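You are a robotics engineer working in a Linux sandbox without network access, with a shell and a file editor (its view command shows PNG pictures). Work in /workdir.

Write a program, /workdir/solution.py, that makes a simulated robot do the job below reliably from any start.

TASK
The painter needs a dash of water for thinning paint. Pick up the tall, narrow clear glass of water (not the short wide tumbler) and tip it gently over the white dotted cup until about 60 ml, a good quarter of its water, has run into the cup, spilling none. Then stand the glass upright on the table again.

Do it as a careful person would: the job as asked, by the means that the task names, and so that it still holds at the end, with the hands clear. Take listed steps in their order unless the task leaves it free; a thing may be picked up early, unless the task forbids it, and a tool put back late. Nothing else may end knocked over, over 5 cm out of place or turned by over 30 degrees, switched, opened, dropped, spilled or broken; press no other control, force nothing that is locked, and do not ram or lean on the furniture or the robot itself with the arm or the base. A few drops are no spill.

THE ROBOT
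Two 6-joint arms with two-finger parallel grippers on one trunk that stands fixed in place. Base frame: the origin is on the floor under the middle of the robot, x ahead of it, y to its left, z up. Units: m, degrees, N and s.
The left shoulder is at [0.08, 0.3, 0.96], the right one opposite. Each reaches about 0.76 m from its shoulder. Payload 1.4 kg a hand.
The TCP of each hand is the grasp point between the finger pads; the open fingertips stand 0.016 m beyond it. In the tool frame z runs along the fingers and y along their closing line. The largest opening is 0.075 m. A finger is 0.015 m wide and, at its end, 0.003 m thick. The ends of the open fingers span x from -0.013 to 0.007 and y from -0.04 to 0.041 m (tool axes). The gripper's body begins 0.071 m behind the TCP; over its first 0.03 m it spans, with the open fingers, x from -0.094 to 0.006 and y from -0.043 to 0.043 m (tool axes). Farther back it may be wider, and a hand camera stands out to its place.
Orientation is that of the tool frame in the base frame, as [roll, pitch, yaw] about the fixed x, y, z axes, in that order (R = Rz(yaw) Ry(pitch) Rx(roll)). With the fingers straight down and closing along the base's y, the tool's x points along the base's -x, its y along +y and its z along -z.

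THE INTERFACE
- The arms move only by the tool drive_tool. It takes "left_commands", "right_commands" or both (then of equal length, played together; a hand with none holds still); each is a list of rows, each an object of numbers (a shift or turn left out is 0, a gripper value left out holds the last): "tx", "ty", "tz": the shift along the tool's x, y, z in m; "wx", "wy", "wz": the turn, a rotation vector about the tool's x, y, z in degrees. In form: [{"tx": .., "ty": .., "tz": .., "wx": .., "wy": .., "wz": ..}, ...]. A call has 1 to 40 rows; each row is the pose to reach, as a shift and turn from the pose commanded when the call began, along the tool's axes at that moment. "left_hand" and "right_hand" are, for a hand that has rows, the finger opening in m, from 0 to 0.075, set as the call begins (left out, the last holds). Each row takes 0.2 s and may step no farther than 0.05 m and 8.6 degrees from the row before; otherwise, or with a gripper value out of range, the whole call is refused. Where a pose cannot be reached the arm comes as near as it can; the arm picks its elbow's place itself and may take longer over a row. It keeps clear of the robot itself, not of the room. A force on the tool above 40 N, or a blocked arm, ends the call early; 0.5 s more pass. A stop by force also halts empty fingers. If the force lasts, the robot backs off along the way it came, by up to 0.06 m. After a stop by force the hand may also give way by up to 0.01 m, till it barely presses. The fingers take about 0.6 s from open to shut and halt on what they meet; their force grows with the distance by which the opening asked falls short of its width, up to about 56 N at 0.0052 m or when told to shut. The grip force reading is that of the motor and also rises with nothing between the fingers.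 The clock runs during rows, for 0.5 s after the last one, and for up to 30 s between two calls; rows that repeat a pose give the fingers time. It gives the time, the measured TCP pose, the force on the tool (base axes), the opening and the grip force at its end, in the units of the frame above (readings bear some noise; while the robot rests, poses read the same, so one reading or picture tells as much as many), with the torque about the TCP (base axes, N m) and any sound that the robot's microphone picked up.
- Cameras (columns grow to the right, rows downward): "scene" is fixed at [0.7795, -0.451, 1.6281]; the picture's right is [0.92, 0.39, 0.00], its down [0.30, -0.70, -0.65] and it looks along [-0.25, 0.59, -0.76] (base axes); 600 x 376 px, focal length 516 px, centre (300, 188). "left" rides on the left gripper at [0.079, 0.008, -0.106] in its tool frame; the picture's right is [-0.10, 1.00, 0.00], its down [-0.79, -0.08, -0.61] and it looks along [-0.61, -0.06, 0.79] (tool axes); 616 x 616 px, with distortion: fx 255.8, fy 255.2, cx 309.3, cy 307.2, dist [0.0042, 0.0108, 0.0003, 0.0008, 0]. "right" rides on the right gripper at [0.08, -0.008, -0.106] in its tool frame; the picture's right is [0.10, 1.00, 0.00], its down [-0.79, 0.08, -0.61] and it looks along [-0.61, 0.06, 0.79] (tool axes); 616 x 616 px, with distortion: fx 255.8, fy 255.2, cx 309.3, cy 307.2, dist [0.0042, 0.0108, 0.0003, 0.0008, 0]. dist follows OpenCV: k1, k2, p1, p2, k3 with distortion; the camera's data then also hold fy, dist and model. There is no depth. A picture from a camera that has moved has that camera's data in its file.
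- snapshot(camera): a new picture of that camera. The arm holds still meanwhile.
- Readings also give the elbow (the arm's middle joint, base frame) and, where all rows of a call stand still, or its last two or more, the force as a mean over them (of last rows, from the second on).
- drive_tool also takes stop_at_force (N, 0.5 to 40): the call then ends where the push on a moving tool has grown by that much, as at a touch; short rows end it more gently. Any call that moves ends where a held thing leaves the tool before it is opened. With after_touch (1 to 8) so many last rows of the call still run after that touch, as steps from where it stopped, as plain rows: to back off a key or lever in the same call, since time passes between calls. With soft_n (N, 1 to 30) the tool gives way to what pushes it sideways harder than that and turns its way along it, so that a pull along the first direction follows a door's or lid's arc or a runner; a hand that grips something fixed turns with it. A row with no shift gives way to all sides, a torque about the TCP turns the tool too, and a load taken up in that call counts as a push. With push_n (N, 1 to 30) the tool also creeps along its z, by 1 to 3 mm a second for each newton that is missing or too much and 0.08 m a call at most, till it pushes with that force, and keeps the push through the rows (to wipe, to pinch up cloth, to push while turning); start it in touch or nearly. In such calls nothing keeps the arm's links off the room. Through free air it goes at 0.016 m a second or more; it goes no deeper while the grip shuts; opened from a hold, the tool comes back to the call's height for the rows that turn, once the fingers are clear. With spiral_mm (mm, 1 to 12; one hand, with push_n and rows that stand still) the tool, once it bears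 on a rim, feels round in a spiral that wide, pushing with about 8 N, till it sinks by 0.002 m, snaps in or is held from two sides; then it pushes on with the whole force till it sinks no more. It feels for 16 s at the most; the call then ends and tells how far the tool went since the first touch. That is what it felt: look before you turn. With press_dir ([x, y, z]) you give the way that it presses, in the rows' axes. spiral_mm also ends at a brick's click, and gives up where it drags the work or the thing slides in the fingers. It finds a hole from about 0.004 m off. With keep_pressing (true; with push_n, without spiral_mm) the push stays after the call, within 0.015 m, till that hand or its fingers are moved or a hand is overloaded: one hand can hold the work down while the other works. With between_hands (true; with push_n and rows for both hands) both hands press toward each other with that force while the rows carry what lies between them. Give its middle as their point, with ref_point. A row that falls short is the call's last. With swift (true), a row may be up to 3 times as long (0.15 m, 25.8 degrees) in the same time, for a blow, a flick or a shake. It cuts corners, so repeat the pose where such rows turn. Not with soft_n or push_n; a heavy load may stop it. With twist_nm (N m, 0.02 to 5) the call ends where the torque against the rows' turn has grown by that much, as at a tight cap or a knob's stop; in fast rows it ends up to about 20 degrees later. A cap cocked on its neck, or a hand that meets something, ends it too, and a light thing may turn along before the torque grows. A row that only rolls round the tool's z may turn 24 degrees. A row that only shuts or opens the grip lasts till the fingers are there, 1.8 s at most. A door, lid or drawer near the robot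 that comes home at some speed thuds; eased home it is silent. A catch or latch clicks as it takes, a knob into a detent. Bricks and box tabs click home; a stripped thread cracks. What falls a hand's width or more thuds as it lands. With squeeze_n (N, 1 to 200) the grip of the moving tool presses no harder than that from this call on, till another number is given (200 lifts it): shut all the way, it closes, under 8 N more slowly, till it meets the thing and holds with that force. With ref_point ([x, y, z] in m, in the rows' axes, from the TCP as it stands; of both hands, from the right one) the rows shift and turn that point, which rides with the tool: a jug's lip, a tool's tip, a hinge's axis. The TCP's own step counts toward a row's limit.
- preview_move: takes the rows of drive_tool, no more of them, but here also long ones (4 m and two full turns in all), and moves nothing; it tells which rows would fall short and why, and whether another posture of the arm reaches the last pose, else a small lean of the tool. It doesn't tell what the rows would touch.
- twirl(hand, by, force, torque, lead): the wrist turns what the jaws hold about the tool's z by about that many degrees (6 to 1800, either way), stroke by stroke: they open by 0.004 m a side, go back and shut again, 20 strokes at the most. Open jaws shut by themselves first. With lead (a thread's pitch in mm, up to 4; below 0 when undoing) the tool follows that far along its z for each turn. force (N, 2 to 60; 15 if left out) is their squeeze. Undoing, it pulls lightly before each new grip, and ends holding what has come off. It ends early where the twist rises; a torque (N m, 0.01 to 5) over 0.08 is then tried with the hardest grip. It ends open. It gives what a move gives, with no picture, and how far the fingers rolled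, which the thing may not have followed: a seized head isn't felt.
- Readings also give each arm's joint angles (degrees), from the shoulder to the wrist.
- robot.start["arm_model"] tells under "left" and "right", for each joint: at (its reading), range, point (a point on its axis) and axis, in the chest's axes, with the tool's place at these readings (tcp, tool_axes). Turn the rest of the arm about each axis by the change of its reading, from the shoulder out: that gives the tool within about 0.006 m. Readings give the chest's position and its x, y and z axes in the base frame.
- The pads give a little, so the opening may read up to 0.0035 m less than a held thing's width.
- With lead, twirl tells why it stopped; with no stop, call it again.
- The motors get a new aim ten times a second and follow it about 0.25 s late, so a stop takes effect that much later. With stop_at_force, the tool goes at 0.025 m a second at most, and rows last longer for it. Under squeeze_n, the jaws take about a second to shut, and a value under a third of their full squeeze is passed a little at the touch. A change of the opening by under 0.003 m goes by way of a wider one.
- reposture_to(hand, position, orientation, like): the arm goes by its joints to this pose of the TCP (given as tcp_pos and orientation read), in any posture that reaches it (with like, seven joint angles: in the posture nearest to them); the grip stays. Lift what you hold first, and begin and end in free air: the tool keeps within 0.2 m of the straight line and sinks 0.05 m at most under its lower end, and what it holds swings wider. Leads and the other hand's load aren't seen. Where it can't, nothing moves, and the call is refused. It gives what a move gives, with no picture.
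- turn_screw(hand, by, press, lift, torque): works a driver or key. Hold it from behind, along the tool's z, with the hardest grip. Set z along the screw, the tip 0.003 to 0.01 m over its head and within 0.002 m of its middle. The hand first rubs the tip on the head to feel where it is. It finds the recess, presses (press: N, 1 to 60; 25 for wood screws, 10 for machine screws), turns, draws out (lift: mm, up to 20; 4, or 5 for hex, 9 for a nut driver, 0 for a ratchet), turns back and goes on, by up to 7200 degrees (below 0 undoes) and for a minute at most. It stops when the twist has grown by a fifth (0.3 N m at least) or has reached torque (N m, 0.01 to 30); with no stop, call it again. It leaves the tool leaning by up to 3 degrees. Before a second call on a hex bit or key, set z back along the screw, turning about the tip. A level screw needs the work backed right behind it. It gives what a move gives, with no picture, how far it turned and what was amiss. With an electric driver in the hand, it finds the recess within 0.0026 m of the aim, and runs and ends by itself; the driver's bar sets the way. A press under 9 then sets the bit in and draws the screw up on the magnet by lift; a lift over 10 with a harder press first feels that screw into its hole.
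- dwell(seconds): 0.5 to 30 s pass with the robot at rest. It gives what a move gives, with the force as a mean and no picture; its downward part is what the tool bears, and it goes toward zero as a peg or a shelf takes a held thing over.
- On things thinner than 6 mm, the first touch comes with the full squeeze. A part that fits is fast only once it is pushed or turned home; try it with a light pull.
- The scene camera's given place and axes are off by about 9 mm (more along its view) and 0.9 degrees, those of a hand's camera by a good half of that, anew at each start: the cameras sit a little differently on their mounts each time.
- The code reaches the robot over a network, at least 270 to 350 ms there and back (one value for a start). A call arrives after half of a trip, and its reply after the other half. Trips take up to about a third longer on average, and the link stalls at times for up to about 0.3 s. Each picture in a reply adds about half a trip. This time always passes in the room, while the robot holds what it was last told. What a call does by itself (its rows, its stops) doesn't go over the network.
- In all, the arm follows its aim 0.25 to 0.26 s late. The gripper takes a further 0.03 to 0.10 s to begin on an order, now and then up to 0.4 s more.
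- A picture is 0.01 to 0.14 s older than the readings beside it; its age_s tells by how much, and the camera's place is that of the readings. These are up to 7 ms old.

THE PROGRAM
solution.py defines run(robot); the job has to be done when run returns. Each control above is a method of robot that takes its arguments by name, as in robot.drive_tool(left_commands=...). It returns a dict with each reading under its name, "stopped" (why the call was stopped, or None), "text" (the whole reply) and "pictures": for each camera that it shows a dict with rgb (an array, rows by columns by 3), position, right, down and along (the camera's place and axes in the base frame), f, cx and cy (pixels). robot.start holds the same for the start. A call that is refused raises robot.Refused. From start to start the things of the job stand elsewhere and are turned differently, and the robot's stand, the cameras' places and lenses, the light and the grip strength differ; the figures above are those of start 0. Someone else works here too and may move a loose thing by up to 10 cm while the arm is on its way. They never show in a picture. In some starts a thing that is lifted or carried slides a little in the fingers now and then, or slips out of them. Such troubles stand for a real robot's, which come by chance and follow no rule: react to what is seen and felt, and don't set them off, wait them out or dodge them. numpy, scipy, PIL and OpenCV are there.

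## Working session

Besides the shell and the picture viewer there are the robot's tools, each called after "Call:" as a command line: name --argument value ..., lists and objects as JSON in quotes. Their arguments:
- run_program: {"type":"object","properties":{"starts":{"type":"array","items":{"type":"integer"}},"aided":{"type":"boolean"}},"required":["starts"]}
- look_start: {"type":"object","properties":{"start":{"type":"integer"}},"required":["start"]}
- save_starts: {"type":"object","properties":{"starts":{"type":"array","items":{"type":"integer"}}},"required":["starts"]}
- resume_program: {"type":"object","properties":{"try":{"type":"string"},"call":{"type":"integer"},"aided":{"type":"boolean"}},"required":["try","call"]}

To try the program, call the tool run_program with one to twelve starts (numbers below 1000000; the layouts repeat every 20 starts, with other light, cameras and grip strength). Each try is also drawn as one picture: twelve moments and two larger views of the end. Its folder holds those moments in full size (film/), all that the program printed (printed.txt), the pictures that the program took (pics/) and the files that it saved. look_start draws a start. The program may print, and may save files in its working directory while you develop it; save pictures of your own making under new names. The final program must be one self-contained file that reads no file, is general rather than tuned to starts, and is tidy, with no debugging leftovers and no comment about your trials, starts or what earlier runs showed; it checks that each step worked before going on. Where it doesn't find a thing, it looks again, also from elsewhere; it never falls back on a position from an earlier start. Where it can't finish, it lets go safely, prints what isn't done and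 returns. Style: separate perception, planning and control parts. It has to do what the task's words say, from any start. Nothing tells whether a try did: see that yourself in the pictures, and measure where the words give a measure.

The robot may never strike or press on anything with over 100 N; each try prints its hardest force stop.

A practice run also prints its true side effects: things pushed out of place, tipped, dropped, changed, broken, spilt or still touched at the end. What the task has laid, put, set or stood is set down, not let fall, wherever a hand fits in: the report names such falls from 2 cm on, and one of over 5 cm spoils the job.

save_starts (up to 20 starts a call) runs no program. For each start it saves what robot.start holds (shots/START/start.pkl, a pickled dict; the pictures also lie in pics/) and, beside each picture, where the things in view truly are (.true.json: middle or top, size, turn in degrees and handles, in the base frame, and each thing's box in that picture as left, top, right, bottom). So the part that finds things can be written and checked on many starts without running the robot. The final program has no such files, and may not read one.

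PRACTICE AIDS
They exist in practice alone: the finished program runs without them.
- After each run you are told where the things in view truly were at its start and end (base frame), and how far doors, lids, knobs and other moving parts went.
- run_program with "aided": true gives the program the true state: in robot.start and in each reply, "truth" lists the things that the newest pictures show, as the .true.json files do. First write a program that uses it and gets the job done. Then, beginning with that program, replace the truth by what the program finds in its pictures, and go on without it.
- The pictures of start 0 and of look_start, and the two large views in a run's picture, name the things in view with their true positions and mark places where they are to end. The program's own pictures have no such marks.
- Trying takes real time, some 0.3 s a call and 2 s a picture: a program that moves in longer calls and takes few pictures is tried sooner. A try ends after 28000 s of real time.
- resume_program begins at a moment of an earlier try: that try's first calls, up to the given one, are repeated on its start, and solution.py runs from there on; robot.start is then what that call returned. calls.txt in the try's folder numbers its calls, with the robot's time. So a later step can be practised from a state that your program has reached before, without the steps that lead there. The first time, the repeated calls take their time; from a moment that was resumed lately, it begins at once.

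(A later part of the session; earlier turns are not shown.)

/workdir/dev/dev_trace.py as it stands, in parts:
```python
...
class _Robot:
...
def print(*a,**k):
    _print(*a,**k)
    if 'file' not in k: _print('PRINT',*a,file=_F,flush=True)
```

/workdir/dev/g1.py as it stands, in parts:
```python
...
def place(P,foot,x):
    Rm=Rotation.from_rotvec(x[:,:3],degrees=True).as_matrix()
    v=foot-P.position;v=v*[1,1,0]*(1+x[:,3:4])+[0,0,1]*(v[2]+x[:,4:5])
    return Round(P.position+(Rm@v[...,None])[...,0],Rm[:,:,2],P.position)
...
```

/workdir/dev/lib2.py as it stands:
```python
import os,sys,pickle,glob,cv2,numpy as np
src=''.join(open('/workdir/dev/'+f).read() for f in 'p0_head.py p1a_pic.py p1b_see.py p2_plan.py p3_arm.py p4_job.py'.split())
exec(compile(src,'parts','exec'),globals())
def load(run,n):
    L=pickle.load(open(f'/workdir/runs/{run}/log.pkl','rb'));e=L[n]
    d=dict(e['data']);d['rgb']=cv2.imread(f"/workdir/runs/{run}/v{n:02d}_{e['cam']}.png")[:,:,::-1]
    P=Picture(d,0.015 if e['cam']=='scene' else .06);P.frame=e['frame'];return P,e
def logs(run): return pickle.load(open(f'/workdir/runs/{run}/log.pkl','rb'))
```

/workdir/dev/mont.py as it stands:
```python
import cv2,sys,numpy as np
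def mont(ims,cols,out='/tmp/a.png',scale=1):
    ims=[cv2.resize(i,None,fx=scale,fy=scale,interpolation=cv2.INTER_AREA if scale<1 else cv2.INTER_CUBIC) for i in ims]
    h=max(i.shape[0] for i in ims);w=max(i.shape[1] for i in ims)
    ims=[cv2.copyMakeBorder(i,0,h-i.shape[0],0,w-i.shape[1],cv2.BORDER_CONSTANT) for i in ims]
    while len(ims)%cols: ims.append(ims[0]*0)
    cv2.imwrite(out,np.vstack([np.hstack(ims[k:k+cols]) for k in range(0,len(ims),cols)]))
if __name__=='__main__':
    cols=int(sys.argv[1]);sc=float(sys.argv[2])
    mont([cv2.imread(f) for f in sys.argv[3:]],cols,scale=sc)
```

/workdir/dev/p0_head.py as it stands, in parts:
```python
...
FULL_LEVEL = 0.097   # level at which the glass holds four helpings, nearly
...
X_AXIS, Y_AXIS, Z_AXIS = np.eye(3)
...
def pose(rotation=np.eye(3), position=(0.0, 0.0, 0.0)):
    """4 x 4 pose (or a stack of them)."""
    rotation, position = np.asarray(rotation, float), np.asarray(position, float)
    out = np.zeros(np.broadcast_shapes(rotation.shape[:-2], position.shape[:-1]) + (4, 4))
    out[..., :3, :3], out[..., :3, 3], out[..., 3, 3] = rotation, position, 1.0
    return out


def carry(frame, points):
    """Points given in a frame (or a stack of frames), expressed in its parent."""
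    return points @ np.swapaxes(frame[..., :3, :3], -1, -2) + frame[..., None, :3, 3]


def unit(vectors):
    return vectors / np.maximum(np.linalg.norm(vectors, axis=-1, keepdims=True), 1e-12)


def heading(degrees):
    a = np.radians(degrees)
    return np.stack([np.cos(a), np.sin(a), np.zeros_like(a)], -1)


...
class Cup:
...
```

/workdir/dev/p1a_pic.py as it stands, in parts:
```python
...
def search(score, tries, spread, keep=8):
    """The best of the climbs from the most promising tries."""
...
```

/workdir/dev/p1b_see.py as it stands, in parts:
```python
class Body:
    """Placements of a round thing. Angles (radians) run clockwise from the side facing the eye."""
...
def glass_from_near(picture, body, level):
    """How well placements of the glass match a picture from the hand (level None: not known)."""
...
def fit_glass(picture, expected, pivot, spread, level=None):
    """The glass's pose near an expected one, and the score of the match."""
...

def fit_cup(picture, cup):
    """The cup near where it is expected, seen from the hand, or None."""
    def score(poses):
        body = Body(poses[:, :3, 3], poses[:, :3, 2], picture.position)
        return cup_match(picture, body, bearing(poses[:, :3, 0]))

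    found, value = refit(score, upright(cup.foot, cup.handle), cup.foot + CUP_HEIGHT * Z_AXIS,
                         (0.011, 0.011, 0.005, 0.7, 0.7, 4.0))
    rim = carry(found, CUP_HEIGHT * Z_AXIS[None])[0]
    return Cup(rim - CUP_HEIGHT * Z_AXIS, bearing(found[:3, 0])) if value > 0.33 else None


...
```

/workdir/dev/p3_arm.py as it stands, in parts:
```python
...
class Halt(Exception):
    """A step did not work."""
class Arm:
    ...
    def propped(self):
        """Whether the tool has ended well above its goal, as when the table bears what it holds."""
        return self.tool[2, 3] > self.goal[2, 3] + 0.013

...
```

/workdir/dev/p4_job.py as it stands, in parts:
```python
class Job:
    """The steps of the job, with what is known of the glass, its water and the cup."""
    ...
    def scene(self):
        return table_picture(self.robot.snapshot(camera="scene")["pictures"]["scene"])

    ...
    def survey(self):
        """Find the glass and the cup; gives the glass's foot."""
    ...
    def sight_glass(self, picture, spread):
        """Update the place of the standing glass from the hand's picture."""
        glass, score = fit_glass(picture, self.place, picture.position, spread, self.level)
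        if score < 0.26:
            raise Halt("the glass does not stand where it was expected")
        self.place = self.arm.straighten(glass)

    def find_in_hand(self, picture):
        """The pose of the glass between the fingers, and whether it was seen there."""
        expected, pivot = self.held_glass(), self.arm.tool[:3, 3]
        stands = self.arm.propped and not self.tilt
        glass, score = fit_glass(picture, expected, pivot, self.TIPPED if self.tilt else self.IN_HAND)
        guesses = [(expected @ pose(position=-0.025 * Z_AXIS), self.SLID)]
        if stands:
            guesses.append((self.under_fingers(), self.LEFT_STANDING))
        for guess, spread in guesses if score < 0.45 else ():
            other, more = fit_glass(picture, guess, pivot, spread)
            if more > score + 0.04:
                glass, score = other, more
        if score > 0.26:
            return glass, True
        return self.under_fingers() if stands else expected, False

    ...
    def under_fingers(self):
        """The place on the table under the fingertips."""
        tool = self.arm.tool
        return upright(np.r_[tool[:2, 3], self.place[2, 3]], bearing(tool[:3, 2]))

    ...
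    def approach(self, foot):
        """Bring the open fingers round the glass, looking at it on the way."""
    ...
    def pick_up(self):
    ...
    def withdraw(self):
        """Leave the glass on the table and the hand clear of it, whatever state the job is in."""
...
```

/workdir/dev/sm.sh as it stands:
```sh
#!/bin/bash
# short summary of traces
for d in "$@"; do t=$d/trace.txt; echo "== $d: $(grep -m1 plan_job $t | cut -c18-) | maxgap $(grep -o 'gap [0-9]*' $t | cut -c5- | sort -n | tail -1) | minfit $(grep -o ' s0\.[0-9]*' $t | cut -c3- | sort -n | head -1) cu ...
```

```bash
cd /workdir; python - <<'E'
p='/workdir/dev/p1b_see.py';s=open(p).read()
s=s.replace('''def fit_cup(picture, cup):''','''def best_match_round(picture, foot, level):
    """The score of the best match of the standing glass within a hand's width of this foot."""
    def score(tries):
        axes = np.column_stack([tries[:, 3:], np.ones(len(tries))])
        return glass_from_near(picture, Body(foot + tries[:, :3], axes, picture.position), level)

    x, y = np.mgrid[-0.11:0.11:0.002, -0.11:0.11:0.002]
    tries = np.column_stack([x.ravel(), y.ravel(), np.zeros((x.size, 3))])
    return search(score, tries, (0.004, 0.004, 0.003, 0.015, 0.015))[1]


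def fit_cup(picture, cup):''')
open(p,'w').write(s)
p='/workdir/dev/p4_job.py';s=open(p).read()
s=s.replace('''        if score < 0.26:
            raise Halt("the glass does not stand where it was expected")''','''        if score < 0.26 or score < 0.48 and best_match_round(picture, self.place[:3, 3], self.level) > score + 0.05:
            raise Halt("the glass does not stand where it was expected")''')
open(p,'w').write(s)
E
cat > dev/mv2.py <<'E'
exec(open('/workdir/dev/lib2.py').read())
cv2.setNumThreads(1)
rng=np.random.default_rng(int(sys.argv[1]))
for run in sys.argv[2:]:
    A=logs(run);L=[e for e in A if e['cam']!='scene' and e['grip'] is None][:4]
    o=[]
    for i,e in enumerate(L):
        P,e=load(run,e['n']);sp=Job.NEXT_SIGHT if i else Job.FIRST_SIGHT
        g,s=fit_glass(P,e['place'],P.position,sp,FULL_LEVEL);f=[]
        w=best_match_round(P,e['place'][:3,3],FULL_LEVEL)
        for r in (.025,.04,.06,.09):
            ex=pose(position=r*heading(rng.uniform(0,360)))@g
            h,t=fit_glass(P,ex,P.position,sp,FULL_LEVEL);miss=np.linalg.norm((carry(h,.075*Z_AXIS[None])-carry(g,.075*Z_AXIS[None])))
            if miss>.008 and t>.26:
                b=best_match_round(P,ex[:3,3],FULL_LEVEL)
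                f.append('ok' if t<.48 and b>t+.05 else f'MISS{t:.2f}/{b:.2f}/{miss*1000:.0f}')
        o.append(f"[{s:.2f} {w-s:+.2f}] "+' '.join(f))
    print(run[9:],' | '.join(o),flush=True)
E
(OMP_NUM_THREADS=1 timeout 570 python dev/mv2.py 0 018_start{51,58,40,48} 015_start{41,49} 014_start{30,46} > /tmp/a.txt &  OMP_NUM_THREADS=1 timeout 570 python dev/mv2.py 1 018_start50 017_start47 015_start{52,53} 014_start{42,43,45} 013_start35 > /tmp/b.txt; wait); cat /tmp/a.txt /tmp/b.txt
```

```text
51 [0.51 +0.00] ok | [0.48 +0.00]  | [0.47 +0.00]  | [0.52 +0.00] ok ok ok
58 [0.54 -0.24]  | [0.52 +0.00]  | [0.56 +0.00]  | [0.48 -0.00] 
40 [0.49 +0.00]  | [0.51 +0.00]  | [0.52 -0.00]  | [0.52 +0.00] 
48 [0.57 +0.00]  | [0.40 +0.00] ok ok | [0.45 -0.00]  | [0.47 +0.00] 
41 [0.50 +0.00]  | [0.46 +0.00]  | [0.52 +0.00]  | [0.52 +0.00] 
49 [0.57 -0.05] ok | [0.54 +0.00] ok | [0.55 +0.00] ok | [0.56 -0.00] 
30 [0.62 +0.00] ok ok ok | [0.50 +0.00]  | [0.55 +0.00]  | [0.44 +0.00] 
46 [0.55 -0.00]  | [0.53 +0.00] ok ok | [0.52 +0.00] ok | [0.45 +0.00] ok
50 [0.59 -0.00] ok ok | [0.52 +0.00] ok ok | [0.51 +0.00] ok | [0.57 +0.00] ok
47 [0.54 +0.00]  | [0.52 +0.00] ok | [0.56 +0.00]  | [0.54 +0.00] ok
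52 [0.54 +0.00] ok ok | [0.50 +0.00]  | [0.54 +0.00] ok | [0.53 -0.00] ok
53 [0.54 -0.06] ok | [0.54 +0.00] ok | [0.54 +0.00] ok ok | [0.51 +0.00] ok
42 [0.56 -0.00] ok | [0.51 -0.00] ok ok | [0.55 +0.00] ok ok | [0.47 -0.00] 
43 [0.48 -0.00]  | [0.55 +0.00] ok ok | [0.58 +0.00]  | [0.49 +0.00] 
45 [0.54 +0.00]  | [0.49 +0.00] ok | [0.55 +0.00]  | [0.52 +0.00] ok
35 [0.57 +0.00] ok | [0.40 +0.00]  | [0.39 +0.00] ok | [0.46 -0.00] 
```

```bash
cd /workdir; cat dev/mk.sh; cat > dev/hookA.py <<'E'

_sc=Job.scene
def _blind(self):
    P=_sc(self);P.grey=P.grey*0+50;return P
Job.scene=_blind
E
cat > dev/hookB.py <<'E'

_N={'g':0,'c':0}
_sg=Job.sight_glass
def _sg2(self,p,spread):
    _N['g']+=1
    if _N['g']==2: self.place=pose(position=(.03,.04,0))@self.place
    return _sg(self,p,spread)
Job.sight_glass=_sg2
_fc=Job.follow_cup
def _fc2(self):
    _N['c']+=1
    if _N['c']==1:
        d=unit(self.cup.foot-self.place[:3,3]);self.cup=Cup(self.cup.foot-.06*d,self.cup.handle);return False
    if _N['c']==2: return False
    if _N['c']==3:
        d=unit(self.cup.foot-self.place[:3,3]);self.cup=Cup(self.cup.foot-.06*d,self.cup.handle);return False
    return _fc(self)
Job.follow_cup=_fc2
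E
cd dev; cat dev_trace.py hookA.py > tmp_hook.py; ./mk.sh tmp_hook.py
```

```text
#!/bin/sh
cd /workdir/dev; cat p0_head.py p1a_pic.py p1b_see.py p2_plan.py p3_arm.py p4_job.py "$@" > ../solution.py; python -m py_compile ../solution.py && wc -l ../solution.py
1286 ../solution.py
```

Call:
run_program --starts '[50,35]' --aided true

```text
start 50: the program ran to its end; ended at 143 s after 39 calls; force stops 0; side effects: none; picture: runs/019_start50/film.png
truly, at the start (base frame, m): tall glass middle [0.684, -0.052, 0.835], turned 49.0 degrees; dotted coffee cup middle [0.656, 0.16, 0.798], turned 124.0 degrees; painting table top [0.87, 0.2, 0.76], turned -90.0 degrees; title card middle [0.725, -0.375, 0.762], its own corners [[0.685, -0.313, 0.76], [0.689, -0.44, 0.76], [0.765, -0.437, 0.76], [0.761, -0.31, 0.76]], 100% lying open; eraser middle [0.75, -0.27, 0.766], turned -164.0 degrees; daisy sketch card middle [0.74, -0.185, 0.762], its own corners [[0.691, -0.144, 0.76], [0.684, -0.217, 0.76], [0.789, -0.226, 0.76], [0.795, -0.153, 0.76]], 100% lying open; plum paint marker middle [0.794, 0.263, 0.767], turned -125.0 degrees; ink pad middle [0.76, -0.525, 0.768], turned -90.0 degrees; white paint marker middle [0.808, 0.249, 0.768], turned -155.0 degrees; blank watercolour card middle [0.75, 0.535, 0.761], its own corners [[0.695, 0.568, 0.76], [0.7, 0.495, 0.76], [0.805, 0.502, 0.76], [0.8, 0.576, 0.76]], 100% lying open
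truly, at the end (base frame, m): tall glass middle [0.685, -0.05, 0.835], turned 49.0 degrees; dotted coffee cup middle [0.656, 0.16, 0.798], turned 124.0 degrees; painting table top [0.87, 0.2, 0.76], turned -90.0 degrees; paper test strip middle [0.812, 0.019, 0.761], its own corners [[0.799, 0.098, 0.76], [0.804, -0.06, 0.76], [0.826, -0.059, 0.76], [0.82, 0.098, 0.76]], 100% lying open; daisy sketch card middle [0.74, -0.185, 0.762], its own corners [[0.691, -0.144, 0.76], [0.684, -0.217, 0.76], [0.789, -0.226, 0.76], [0.795, -0.153, 0.76]], 100% lying open; pink marker cap middle [0.828, 0.161, 0.768], turned 147.0 degrees; pink paint marker middle [0.856, 0.111, 0.766], turned -110.0 degrees; plum paint marker middle [0.794, 0.263, 0.767], turned -125.0 degrees; white paint marker middle [0.808, 0.249, 0.768], turned -155.0 degrees; yellow paint marker middle [0.893, 0.056, 0.767], turned -123.0 degrees; orange paint marker middle [0.898, 0.006, 0.767], turned -123.0 degrees; stained backing sheet middle [0.826, 0.23, 0.76], its own corners [[0.716, 0.335, 0.76], [0.694, 0.155, 0.761], [0.937, 0.125, 0.761], [0.959, 0.306, 0.76]], 100% lying open; eraser middle [0.75, -0.27, 0.766], turned -164.0 degrees; gold marker cap middle [0.902, -0.096, 0.768], turned -124.0 degrees; red paint marker middle [0.925, 0.075, 0.767], turned -126.0 degrees; orange marker cap middle [0.924, 0.047, 0.767], turned -123.0 degrees
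About 58 ml have left the glass.

start 35: the program ran to its end; ended at 228 s after 64 calls; force stops 0; side effects: none; picture: runs/019_start35/film.png
truly, at the start (base frame, m): tall glass middle [0.625, -0.195, 0.835], turned 85.0 degrees; dotted coffee cup middle [0.626, 0.006, 0.798], turned -43.0 degrees; painting table top [0.87, 0.2, 0.76], turned -90.0 degrees; title card middle [0.725, -0.375, 0.762], its own corners [[0.685, -0.313, 0.76], [0.689, -0.44, 0.76], [0.765, -0.437, 0.76], [0.761, -0.31, 0.76]], 100% lying open; eraser middle [0.75, -0.27, 0.766], turned -164.0 degrees; daisy sketch card middle [0.74, -0.185, 0.762], its own corners [[0.691, -0.144, 0.76], [0.684, -0.217, 0.76], [0.789, -0.226, 0.76], [0.795, -0.153, 0.76]], 100% lying open; plum paint marker middle [0.794, 0.263, 0.767], turned -125.0 degrees; ink pad middle [0.76, -0.525, 0.768], turned -90.0 degrees; white paint marker middle [0.808, 0.249, 0.768], turned -155.0 degrees; plum marker cap middle [0.813, 0.307, 0.769], turned -126.0 degrees; blank watercolour card middle [0.75, 0.535, 0.761], its own corners [[0.695, 0.568, 0.76], [0.7, 0.495, 0.76], [0.805, 0.502, 0.76], [0.8, 0.576, 0.76]], 100% lying open; white marker cap middle [0.825, 0.294, 0.769], turned -155.0 degrees
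truly, at the end (base frame, m): tall glass middle [0.619, -0.195, 0.835], turned 89.0 degrees; dotted coffee cup middle [0.626, 0.006, 0.798], turned -43.0 degrees; painting table top [0.87, 0.2, 0.76], turned -90.0 degrees; daisy sketch card middle [0.74, -0.185, 0.762], its own corners [[0.691, -0.144, 0.76], [0.684, -0.217, 0.76], [0.789, -0.226, 0.76], [0.795, -0.153, 0.76]], 100% lying open; eraser middle [0.75, -0.27, 0.766], turned -164.0 degrees; title card middle [0.725, -0.375, 0.762], its own corners [[0.685, -0.313, 0.76], [0.689, -0.44, 0.76], [0.765, -0.437, 0.76], [0.761, -0.31, 0.76]], 100% lying open; drawing pencil middle [0.84, -0.33, 0.764], turned -78.0 degrees; ink pad middle [0.76, -0.525, 0.768], turned -90.0 degrees
Trouble: the glass has slid in the fingers.
About 53 ml have left the glass.
```

```bash
cd /workdir; dev/sm.sh runs/019_*; for r in runs/019_*; do sed -n 1,12p $r/trace.txt | cut -c1-100; done;  sed -n '/^pick_up/,$p' runs/019_start35/trace.txt | grep -v -E "water_level|find_|scene" | cut -c1-140 | awk '/^survey/{s=1} /^pick_up/{s=0} !s'; cd dev;  cat dev_trace.py hookB.py > tmp_hook.py; ./mk.sh tmp_hook.py
```

```text
== runs/019_start35:  right h0.082 yaw 11 cost 2.6 | maxgap 50 | minfit 0.25 cup 0.68:14,8,2 0.56:-1,0,-1 | levels 96.4 90.7 98.0 98.2 96.8 77.5 77.2 78.1 
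PRINT Trouble: the glass has slid in the fingers. POUR 104 -75 0.056 q [29, 53, 69, -3, 114, -45] PRINT About 53 ml have left the glass. 
== runs/019_start50:  left h0.082 yaw -31 cost 2.9 | maxgap 53 | minfit 0.48 cup 0.44:2,3,-3 0.52:-6,-1,2 | levels 95.8 96.5 96.4 75.2 75.2 75.3 
POUR 76 -75 0.056 q [17, 43, 91, -20, 84, 55] PRINT About 58 ml have left the glass. 
survey
  pic 0 scene  tall 625,-195,835 0 dott 626,6,798 0
    find_glass 0.00 None
    find_cup 0.00 None
  move 12 t 11.2 W 0.0 gap 5 err 1,-2,1 dq 2,1,-3,-1,1,1 w 0.075   
  pic 1 scene  tall 625,-195,835 0 dott 626,6,798 0
  pic 2 left off 0,0,0,0,0,0 tall 625,-195,835 0 dott 626,6,798 0
    find_glass 0.00 None
    find_cup 0.00 None
    find_glass 0.44 650,-186,760
    find_cup 0.64 647,26,760 h204
approach
survey
  pic 0 scene  tall 684,-52,835 0 dott 656,160,798 0
    find_glass 0.00 None
    find_cup 0.00 None
  move 12 t 12.4 W 0.0 gap 4 err 2,-3,1 dq 2,3,-5,-2,-1,2 w 0.075   
  pic 1 scene  tall 684,-52,835 0 dott 656,160,798 0
  pic 2 left off 0,0,0,0,0,0 tall 684,-52,835 0 dott 656,160,798 0
    find_glass 0.00 None
    find_cup 0.00 None
    find_glass 0.42 671,-60,760
    find_cup 0.64 638,142,760 h274
approach
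pick_up
  pic 8 right off 0,0,1,8,0,-3 tall 625,-195,835 0 dott 626,6,798 0
    fit_glass 0.55 s0.56 d 1,0,1 lean [ 0.9 -0.1] tilt 0.9 foot 623,-197,757
  move 9 t 66.8 W 5.0 gap 11 err 10,3,33 dq 1,-20,-2,-31,2,-2 w 0.0606   
  pic 9 right off 0,0,1,8,0,-3 tall 620,-197,835 0 dott 626,6,798 0
    fit_glass 0.22 s0.25 d 10,-2,-1 lean [ 2.2 -0.2] tilt 3.1 foot 646,-193,819
    fit_glass 0.24 s0.25 d -3,0,27 lean [ 7.  -0.8] tilt 1.8 foot 626,-195,821
    fit_glass 0.28 s0.29 d -17,0,1 lean [0.4 0.3] tilt 0.5 foot 619,-198,758
PRINT Trouble: the glass has slid in the fingers.
put_down
  pic 10 right off 0,0,1,8,0,-3 tall 621,-197,835 0 dott 626,6,798 0
    fit_glass 0.23 s0.28 d -11,0,7 lean [3.3 1.9] tilt 3.8 foot 621,-200,764
    fit_glass 0.24 s0.26 d -10,0,36 lean [6.7 1.3] tilt 6.7 foot 618,-200,769
    fit_glass 0.29 s0.29 d -17,0,1 lean [0.3 0.3] tilt 0.5 foot 619,-198,758
let_go
  move 10 t 84.3 W 0.0 gap 6 err -2,0,0 dq 0,-2,4,-3,-1,1 w 0.0746   
  pic 11 right off 0,0,1,8,0,-3 tall 621,-197,835 0 dott 626,6,798 0
    fit_glass 0.36 s0.36 d -3,1,0 lean [2.8 0. ] tilt 2.8 foot 615,-200,756
back_away
  move 6 t 91.2 W 0.0 gap 7 err 1,-1,0 dq -2,2,-3,3,0,-3 w 0.0746   
pick_up
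  pic 20 right off 0,0,-1,-6,1,-2 tall 621,-198,835 0 dott 626,6,798 0
    fit_glass 0.57 s0.58 d 3,-1,0 lean [ 0.1 -0.6] tilt 0.7 foot 623,-197,763
  move 9 t 157.1 W 5.0 gap 50 err -1,-1,-4 dq -1,4,2,-3,0,1 w 0.0607   
  pic 21 right off 0,0,-1,-6,1,-2 tall 618,-198,859 1 dott 626,6,798 0
    fit_glass 0.51 s0.51 d 0,0,0 lean [-0.6 -0.2] tilt 0.4 foot 622,-198,789
take_aim
carry_to
  move 6 t 166.8 W 5.0 gap 46 err 0,2,3 dq 2,-2,-4,6,-1,0 w 0.0608   
  pic 23 right off 0,0,-1,-6,1,-2 tall 655,-118,861 3 dott 626,6,798 0
    fit_glass 0.54 s0.57 d -1,0,-4 lean [-4.8  0.8] tilt 4.9 foot 664,-115,793
tilt_to 35.0
  move 13 t 177.3 W 5.0 gap 42 err 1,-1,4 dq 0,-3,-3,3,2,-1 w 0.0608  TILT want 35.0 est 35.1 true 35 
  pic 25 right off 0,0,-1,-6,1,-2 tall 654,-114,883 35 dott 626,6,798 0
    fit_glass 0.47 s0.47 d 0,0,0 lean [-0. -0.] tilt 35.1 foot 668,-154,828
    fit_cup 0.68 d 14,8,2
tilt_to 52.0
  move 7 t 184.1 W 5.0 gap 40 err 1,1,1 dq 0,2,-3,-2,-1,-2 w 0.0608  TILT want 52.0 est 52.1 true 52 
  pic 26 right off 0,0,-1,-6,1,-2 tall 664,-84,890 52 dott 626,6,798 0
    fit_glass 0.48 s0.48 d 0,0,0 lean [ 0.8 -0. ] tilt 52.3 foot 681,-139,851
    fit_cup 0.56 d -1,0,-1
tip
POUR 104 -75 0.056 q [29, 53, 69, -3, 114, -45]
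  move 27 t 194.8 W 4.4 gap 46 err -1,-1,-8 dq -1,5,5,-4,-3,4 w 0.0608  TILT want 52.0 est 40.8 true 40 
tilt_to 0.0
  move 14 t 199.0 W 4.4 gap 40 err 1,-1,5 dq -1,-3,-3,2,0,0 w 0.0608   
  pic 27 right off 0,0,-1,-6,1,-2 tall 672,-110,867 2 dott 626,6,798 0
    fit_glass 0.53 s0.54 d 1,0,0 lean [-3.6 -0.2] tilt 3.9 foot 680,-110,799
put_down
lower
tilt_to 0.0
carry_to
  move 7 t 205.3 W 4.4 gap 42 err 0,-1,-4 dq 0,4,0,-1,4,1 w 0.0608   
  pic 28 right off 0,0,-1,-6,1,-2 tall 618,-196,857 1 dott 626,6,798 0
    fit_glass 0.57 s0.57 d 0,0,-2 lean [-1.5  0. ] tilt 1.2 foot 623,-199,788
  move 12 t 212.1 W 0.0 gap 6 err 0,2,2 dq 1,-3,4,-5,-4,-2 w 0.0608   
  pic 29 right off 0,0,-1,-6,1,-2 tall 620,-194,835 1 dott 626,6,798 0
    fit_glass 0.57 s0.57 d 1,0,-1 lean [-0.2 -0. ] tilt 0.6 foot 624,-195,764
let_go
  move 9 t 221.0 W 0.0 gap 5 err 0,-1,1 dq -1,-1,1,-3,0,0 w 0.0747   
  pic 30 right off 0,0,-1,-6,1,-2 tall 619,-195,835 0 dott 626,6,798 0
    fit_glass 0.47 s0.47 d -3,0,1 lean [0.5 0. ] tilt 0.5 foot 620,-196,765
back_away
  move 6 t 227.9 W 0.0 gap 0 err -5,0,-1 dq 2,-9,10,0,1,-1 w 0.0747   
PRINT About 53 ml have left the glass.
1299 ../solution.py
```

Call:
run_program --starts '[42]' --aided true

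```text
start 42: the program ran to its end; ended at 258 s after 78 calls; force stops 0; side effects: none; picture: runs/020_start42/film.png
truly, at the start (base frame, m): tall glass middle [0.518, -0.053, 0.835], turned 69.0 degrees; dotted coffee cup middle [0.543, 0.248, 0.798], turned -85.0 degrees; painting table top [0.82, 0.25, 0.76], turned -90.0 degrees; title card middle [0.675, -0.325, 0.762], its own corners [[0.635, -0.263, 0.76], [0.639, -0.39, 0.76], [0.715, -0.387, 0.76], [0.711, -0.26, 0.76]], 100% lying open; eraser middle [0.7, -0.22, 0.766], turned -164.0 degrees; daisy sketch card middle [0.69, -0.135, 0.762], its own corners [[0.641, -0.094, 0.76], [0.634, -0.167, 0.76], [0.739, -0.176, 0.76], [0.745, -0.103, 0.76]], 100% lying open; ink pad middle [0.71, -0.475, 0.768], turned -90.0 degrees; plum paint marker middle [0.744, 0.313, 0.767], turned -125.0 degrees; white paint marker middle [0.758, 0.299, 0.768], turned -155.0 degrees; plum marker cap middle [0.763, 0.357, 0.769], turned -126.0 degrees; white marker cap middle [0.775, 0.344, 0.769], turned -155.0 degrees; stained backing sheet middle [0.776, 0.28, 0.76], its own corners [[0.666, 0.385, 0.76], [0.644, 0.205, 0.761], [0.887, 0.175, 0.761], [0.909, 0.356, 0.76]], 100% lying open; drawing pencil middle [0.79, -0.28, 0.764], turned -78.0 degrees; pink marker cap middle [0.778, 0.211, 0.768], turned 147.0 degrees; dark blue marker cap middle [0.792, 0.428, 0.767], turned -37.0 degrees; blank watercolour card middle [0.7, 0.585, 0.761], its own corners [[0.645, 0.618, 0.76], [0.65, 0.545, 0.76], [0.755, 0.552, 0.76], [0.75, 0.626, 0.76]], 100% lying open
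truly, at the end (base frame, m): tall glass middle [0.518, -0.055, 0.835], turned 69.0 degrees; dotted coffee cup middle [0.543, 0.248, 0.798], turned -85.0 degrees; painting table top [0.82, 0.25, 0.76], turned -90.0 degrees; daisy sketch card middle [0.69, -0.135, 0.762], its own corners [[0.641, -0.094, 0.76], [0.634, -0.167, 0.76], [0.739, -0.176, 0.76], [0.745, -0.103, 0.76]], 100% lying open; paper test strip middle [0.762, 0.069, 0.761], its own corners [[0.749, 0.148, 0.76], [0.754, -0.01, 0.76], [0.776, -0.009, 0.76], [0.77, 0.148, 0.76]], 100% lying open; eraser middle [0.7, -0.22, 0.766], turned -164.0 degrees; pink marker cap middle [0.778, 0.211, 0.768], turned 147.0 degrees; title card middle [0.675, -0.325, 0.762], its own corners [[0.635, -0.263, 0.76], [0.639, -0.39, 0.76], [0.715, -0.387, 0.76], [0.711, -0.26, 0.76]], 100% lying open; pink paint marker middle [0.806, 0.161, 0.766], turned -110.0 degrees
Trouble: the glass does not stand where it was expected.
Trouble: the cup does not stand where it was expected.
About 64 ml have left the glass.
```

```bash
cd /workdir; python - <<'E'
p='/workdir/dev/p4_job.py';s=open(p).read()
a=s.index("        guesses = [(expected @");b=s.index("        if score > 0.26:\n            return glass, True")
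s=s[:a]+'''        guesses = [(expected @ pose(position=-0.025 * Z_AXIS), self.SLID, 0.04)]
        if stands:
            guesses.append((self.under_fingers(), self.LEFT_STANDING, -0.04))
        for guess, spread, handicap in guesses if score < 0.45 else ():
            other, more = fit_glass(picture, guess, pivot, spread)
            if more > score + handicap:
                glass, score = other, more
'''+s[b:]
open(p,'w').write(s)
p='/workdir/dev/p3_arm.py';s=open(p).read()
s=s.replace("self.goal[2, 3] + 0.013","self.goal[2, 3] + 0.018")
open(p,'w').write(s)
E
cat > dev/hookC.py <<'E'

def run(robot):
    job=Job(_Robot(robot))
    for k in range(6):
        bad=False
        try:
            job.approach(job.survey());job.pick_up()
        except Halt as t:
            print('Trouble:',k,t);bad=True
        if job.arm: job.withdraw()
        if bad: job.scene();break
E
cd dev;  cat dev_trace.py hookC.py > tmp_hook.py; ./mk.sh tmp_hook.py
```

```text
1292 ../solution.py
```

Call:
run_program --starts '[50,30]' --aided true

```text
start 50: the program ran to its end; ended at 302 s after 96 calls; force stops 0; side effects: none; picture: runs/021_start50/film.png
truly, at the start (base frame, m): tall glass middle [0.684, -0.052, 0.835], turned 49.0 degrees; dotted coffee cup middle [0.656, 0.16, 0.798], turned 124.0 degrees; painting table top [0.87, 0.2, 0.76], turned -90.0 degrees; title card middle [0.725, -0.375, 0.762], its own corners [[0.685, -0.313, 0.76], [0.689, -0.44, 0.76], [0.765, -0.437, 0.76], [0.761, -0.31, 0.76]], 100% lying open; eraser middle [0.75, -0.27, 0.766], turned -164.0 degrees; daisy sketch card middle [0.74, -0.185, 0.762], its own corners [[0.691, -0.144, 0.76], [0.684, -0.217, 0.76], [0.789, -0.226, 0.76], [0.795, -0.153,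 0.76]], 100% lying open; plum paint marker middle [0.794, 0.263, 0.767], turned -125.0 degrees; ink pad middle [0.76, -0.525, 0.768], turned -90.0 degrees; white paint marker middle [0.808, 0.249, 0.768], turned -155.0 degrees; blank watercolour card middle [0.75, 0.535, 0.761], its own corners [[0.695, 0.568, 0.76], [0.7, 0.495, 0.76], [0.805, 0.502, 0.76], [0.8, 0.576, 0.76]], 100% lying open
truly, at the end (base frame, m): tall glass middle [0.679, -0.047, 0.835], turned 48.0 degrees; dotted coffee cup middle [0.656, 0.16, 0.798], turned 124.0 degrees; painting table top [0.87, 0.2, 0.76], turned -90.0 degrees; paper test strip middle [0.812, 0.019, 0.761], its own corners [[0.799, 0.098, 0.76], [0.804, -0.06, 0.76], [0.826, -0.059, 0.76], [0.82, 0.098, 0.76]], 100% lying open; daisy sketch card middle [0.74, -0.185, 0.762], its own corners [[0.691, -0.144, 0.76], [0.684, -0.217, 0.76], [0.789, -0.226, 0.76], [0.795, -0.153, 0.76]], 100% lying open; pink marker cap middle [0.828, 0.161, 0.768], turned 147.0 degrees; pink paint marker middle [0.856, 0.111, 0.766], turned -110.0 degrees; plum paint marker middle [0.794, 0.263, 0.767], turned -125.0 degrees; white paint marker middle [0.808, 0.249, 0.768], turned -155.0 degrees; stained backing sheet middle [0.826, 0.23, 0.76], its own corners [[0.716, 0.335, 0.76], [0.694, 0.155, 0.761], [0.937, 0.125, 0.761], [0.959, 0.306, 0.76]], 100% lying open; yellow paint marker middle [0.893, 0.056, 0.767], turned -123.0 degrees; orange paint marker middle [0.898, 0.006, 0.767], turned -123.0 degrees; eraser middle [0.75, -0.27, 0.766], turned -164.0 degrees; flower painting middle [0.868, 0.234, 0.762], its own corners [[0.789, 0.292, 0.761], [0.789, 0.176, 0.761], [0.948, 0.176, 0.763], [0.947, 0.292, 0.766]], 100% lying open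; red paint marker middle [0.925, 0.075, 0.767], turned -126.0 degrees; yellow marker cap middle [0.92, 0.096, 0.767], turned -123.0 degrees
Trouble: 3 the left arm was stopped: stopped in row 16 (left hand): the held thing left the tool; the commanded pose is now the measured one

start 30: the program ran to its end; ended at 76 s after 22 calls; force stops 0; side effects: none; picture: runs/021_start30/film.png
truly, at the start (base frame, m): tall glass middle [0.684, -0.052, 0.835], turned 49.0 degrees; dotted coffee cup middle [0.656, 0.16, 0.798], turned 124.0 degrees; painting table top [0.87, 0.2, 0.76], turned -90.0 degrees; title card middle [0.725, -0.375, 0.762], its own corners [[0.685, -0.313, 0.76], [0.689, -0.44, 0.76], [0.765, -0.437, 0.76], [0.761, -0.31, 0.76]], 100% lying open; eraser middle [0.75, -0.27, 0.766], turned -164.0 degrees; daisy sketch card middle [0.74, -0.185, 0.762], its own corners [[0.691, -0.144, 0.76], [0.684, -0.217, 0.76], [0.789, -0.226, 0.76], [0.795, -0.153, 0.76]], 100% lying open; plum paint marker middle [0.794, 0.263, 0.767], turned -125.0 degrees; white paint marker middle [0.808, 0.249, 0.768], turned -155.0 degrees; ink pad middle [0.76, -0.525, 0.768], turned -90.0 degrees; blank watercolour card middle [0.75, 0.535, 0.761], its own corners [[0.695, 0.568, 0.76], [0.7, 0.495, 0.76], [0.805, 0.502, 0.76], [0.8, 0.576, 0.76]], 100% lying open
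truly, at the end (base frame, m): tall glass middle [0.608, -0.008, 0.835], turned 48.0 degrees; dotted coffee cup middle [0.656, 0.16, 0.798], turned 124.0 degrees; paper test strip middle [0.812, 0.019, 0.761], its own corners [[0.799, 0.098, 0.76], [0.804, -0.06, 0.76], [0.826, -0.059, 0.76], [0.82, 0.098, 0.76]], 100% lying open; daisy sketch card middle [0.74, -0.185, 0.762], its own corners [[0.691, -0.144, 0.76], [0.684, -0.217, 0.76], [0.789, -0.226, 0.76], [0.795, -0.153, 0.76]], 100% lying open; plum paint marker middle [0.794, 0.263, 0.767], turned -125.0 degrees; pink paint marker middle [0.856, 0.111, 0.766], turned -110.0 degrees; stained backing sheet middle [0.826, 0.23, 0.76], its own corners [[0.716, 0.335, 0.76], [0.694, 0.155, 0.761], [0.937, 0.125, 0.761], [0.959, 0.306, 0.76]], 100% lying open; yellow paint marker middle [0.893, 0.056, 0.767], turned -123.0 degrees; orange paint marker middle [0.898, 0.006, 0.767], turned -123.0 degrees
Trouble: 0 the glass has slid in the fingers
```

```bash
cd /workdir; for r in runs/021_*; do echo == $r; tail -22 $r/trace.txt | grep -v -E "water_level|find_" | cut -c1-170; done; R=runs/021_start30; python dev/mont.py 3 0.6 $(ls $R/v*left.png | tail -3) $(ls runs/021_start50/v*left.png | tail -1) $(ls $R/v*scene.png | tail -1) $(ls runs/021_start50/v*scene.png | tail -1)
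```

```text
== runs/021_start30
  pic 6 left off 0,0,0,-4,1,-8 tall 684,-52,835 0 dott 656,160,798 0
    fit_glass 0.41 s0.41 d -1,1,0 lean [ 0.  -0.5] tilt 0.4 foot 688,-47,769
    fit_glass 0.41 s0.41 d -1,1,25 lean [ 0.  -0.5] tilt 0.4 foot 688,-47,769
  move 15 t 51.6 W 5.0 gap 10 err 10,-6,35 dq 0,-13,-11,-32,-2,0 w 0.0621   
  pic 7 left off 0,0,0,-4,1,-8 tall 608,-8,835 0 dott 656,160,798 0
    fit_glass 0.17 s0.19 d -2,-1,-1 lean [3.7 0.6] tilt 2.1 foot 613,-9,832
    fit_glass 0.21 s0.22 d -7,1,-6 lean [ 6.5 -0.4] tilt 0.8 foot 609,-4,801
    fit_glass 0.24 s0.24 d -5,1,0 lean [-0.2 -0. ] tilt 0.3 foot 611,-5,768
PRINT Trouble: 0 the glass has slid in the fingers
put_down
  pic 8 left off 0,0,0,-4,1,-8 tall 608,-8,835 0 dott 656,160,798 0
    fit_glass 0.24 s0.25 d -5,1,0 lean [-0.2 -0.1] tilt 0.3 foot 611,-5,768
    fit_glass 0.24 s0.25 d -5,1,25 lean [-0.3 -0.1] tilt 0.3 foot 611,-5,768
    fit_glass 0.24 s0.25 d -5,1,0 lean [-0.3 -0.1] tilt 0.3 foot 611,-5,768
let_go
  move 9 t 68.3 W 0.0 gap 6 err 0,0,1 dq 0,0,0,0,0,0 w 0.0749   
  pic 9 left off 0,0,0,-4,1,-8 tall 608,-8,835 0 dott 656,160,798 0
    fit_glass 0.31 s0.31 d -5,-4,0 lean [-0.1  0. ] tilt 0.1 foot 609,-9,768
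back_away
  move 7 t 75.1 W 0.0 gap 8 err -1,2,-1 dq -2,-1,0,5,-1,-3 w 0.0749   
  pic 10 scene  tall 608,-8,835 0 dott 656,160,798 0
== runs/021_start50
    fit_glass 0.50 s0.50 d 0,5,0 lean [ 0.5 -0. ] tilt 0.5 foot 689,-52,766
  move 4 t 271.5 W 0.0 gap 6 err -1,2,-2 dq -1,-1,4,2,0,1 w 0.075   
  pic 38 left off 0,0,0,-2,4,-2 tall 689,-55,835 0 dott 656,160,798 0
    fit_glass 0.56 s0.56 d 1,1,0 lean [ 0.7 -0.1] tilt 0.7 foot 691,-51,767
  move 5 t 275.9 W 0.0 gap 8 err 0,0,1 dq 0,1,-3,1,0,-2 w 0.075   
  pic 39 left off 0,0,0,-3,4,-2 tall 689,-55,835 0 dott 656,160,798 0
    fit_glass 0.55 s0.55 d 1,1,0 lean [-0.4 -0.1] tilt 0.4 foot 694,-51,767
pick_up
  pic 40 left off 0,0,0,-4,1,-2 tall 689,-55,835 0 dott 656,160,798 0
    fit_glass 0.57 s0.57 d -1,1,1 lean [-0.6  0.2] tilt 0.7 foot 693,-53,768
  move 15 t 287.6 W 5.0 gap 0 err 34,-18,56 dq -1,17,-85,-28,0,-2 w 0.0 stopped in row 16 (left hand): the held thing left the tool; the commanded pose is now the measure
PRINT Trouble: 3 the left arm was stopped: stopped in row 16 (left hand): the held thing left the tool; the commanded pose is now the measured one
put_down
let_go
  move 3 t 290.2 W 0.0 gap 12 err 0,1,-3 dq -1,2,0,1,-1,0 w 0.0   
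  move 9 t 295.0 W 0.0 gap 8 err -1,0,0 dq 1,-1,2,-1,3,1 w 0.075   
back_away
  move 6 t 297.1 W 0.0 gap 8 err -1,-1,1 dq 0,-1,0,1,-5,-2 w 0.075   
  pic 41 scene  tall 679,-47,835 0 dott 656,160,798 0
  pic 42 scene  tall 679,-47,835 0 dott 656,160,798 0
```

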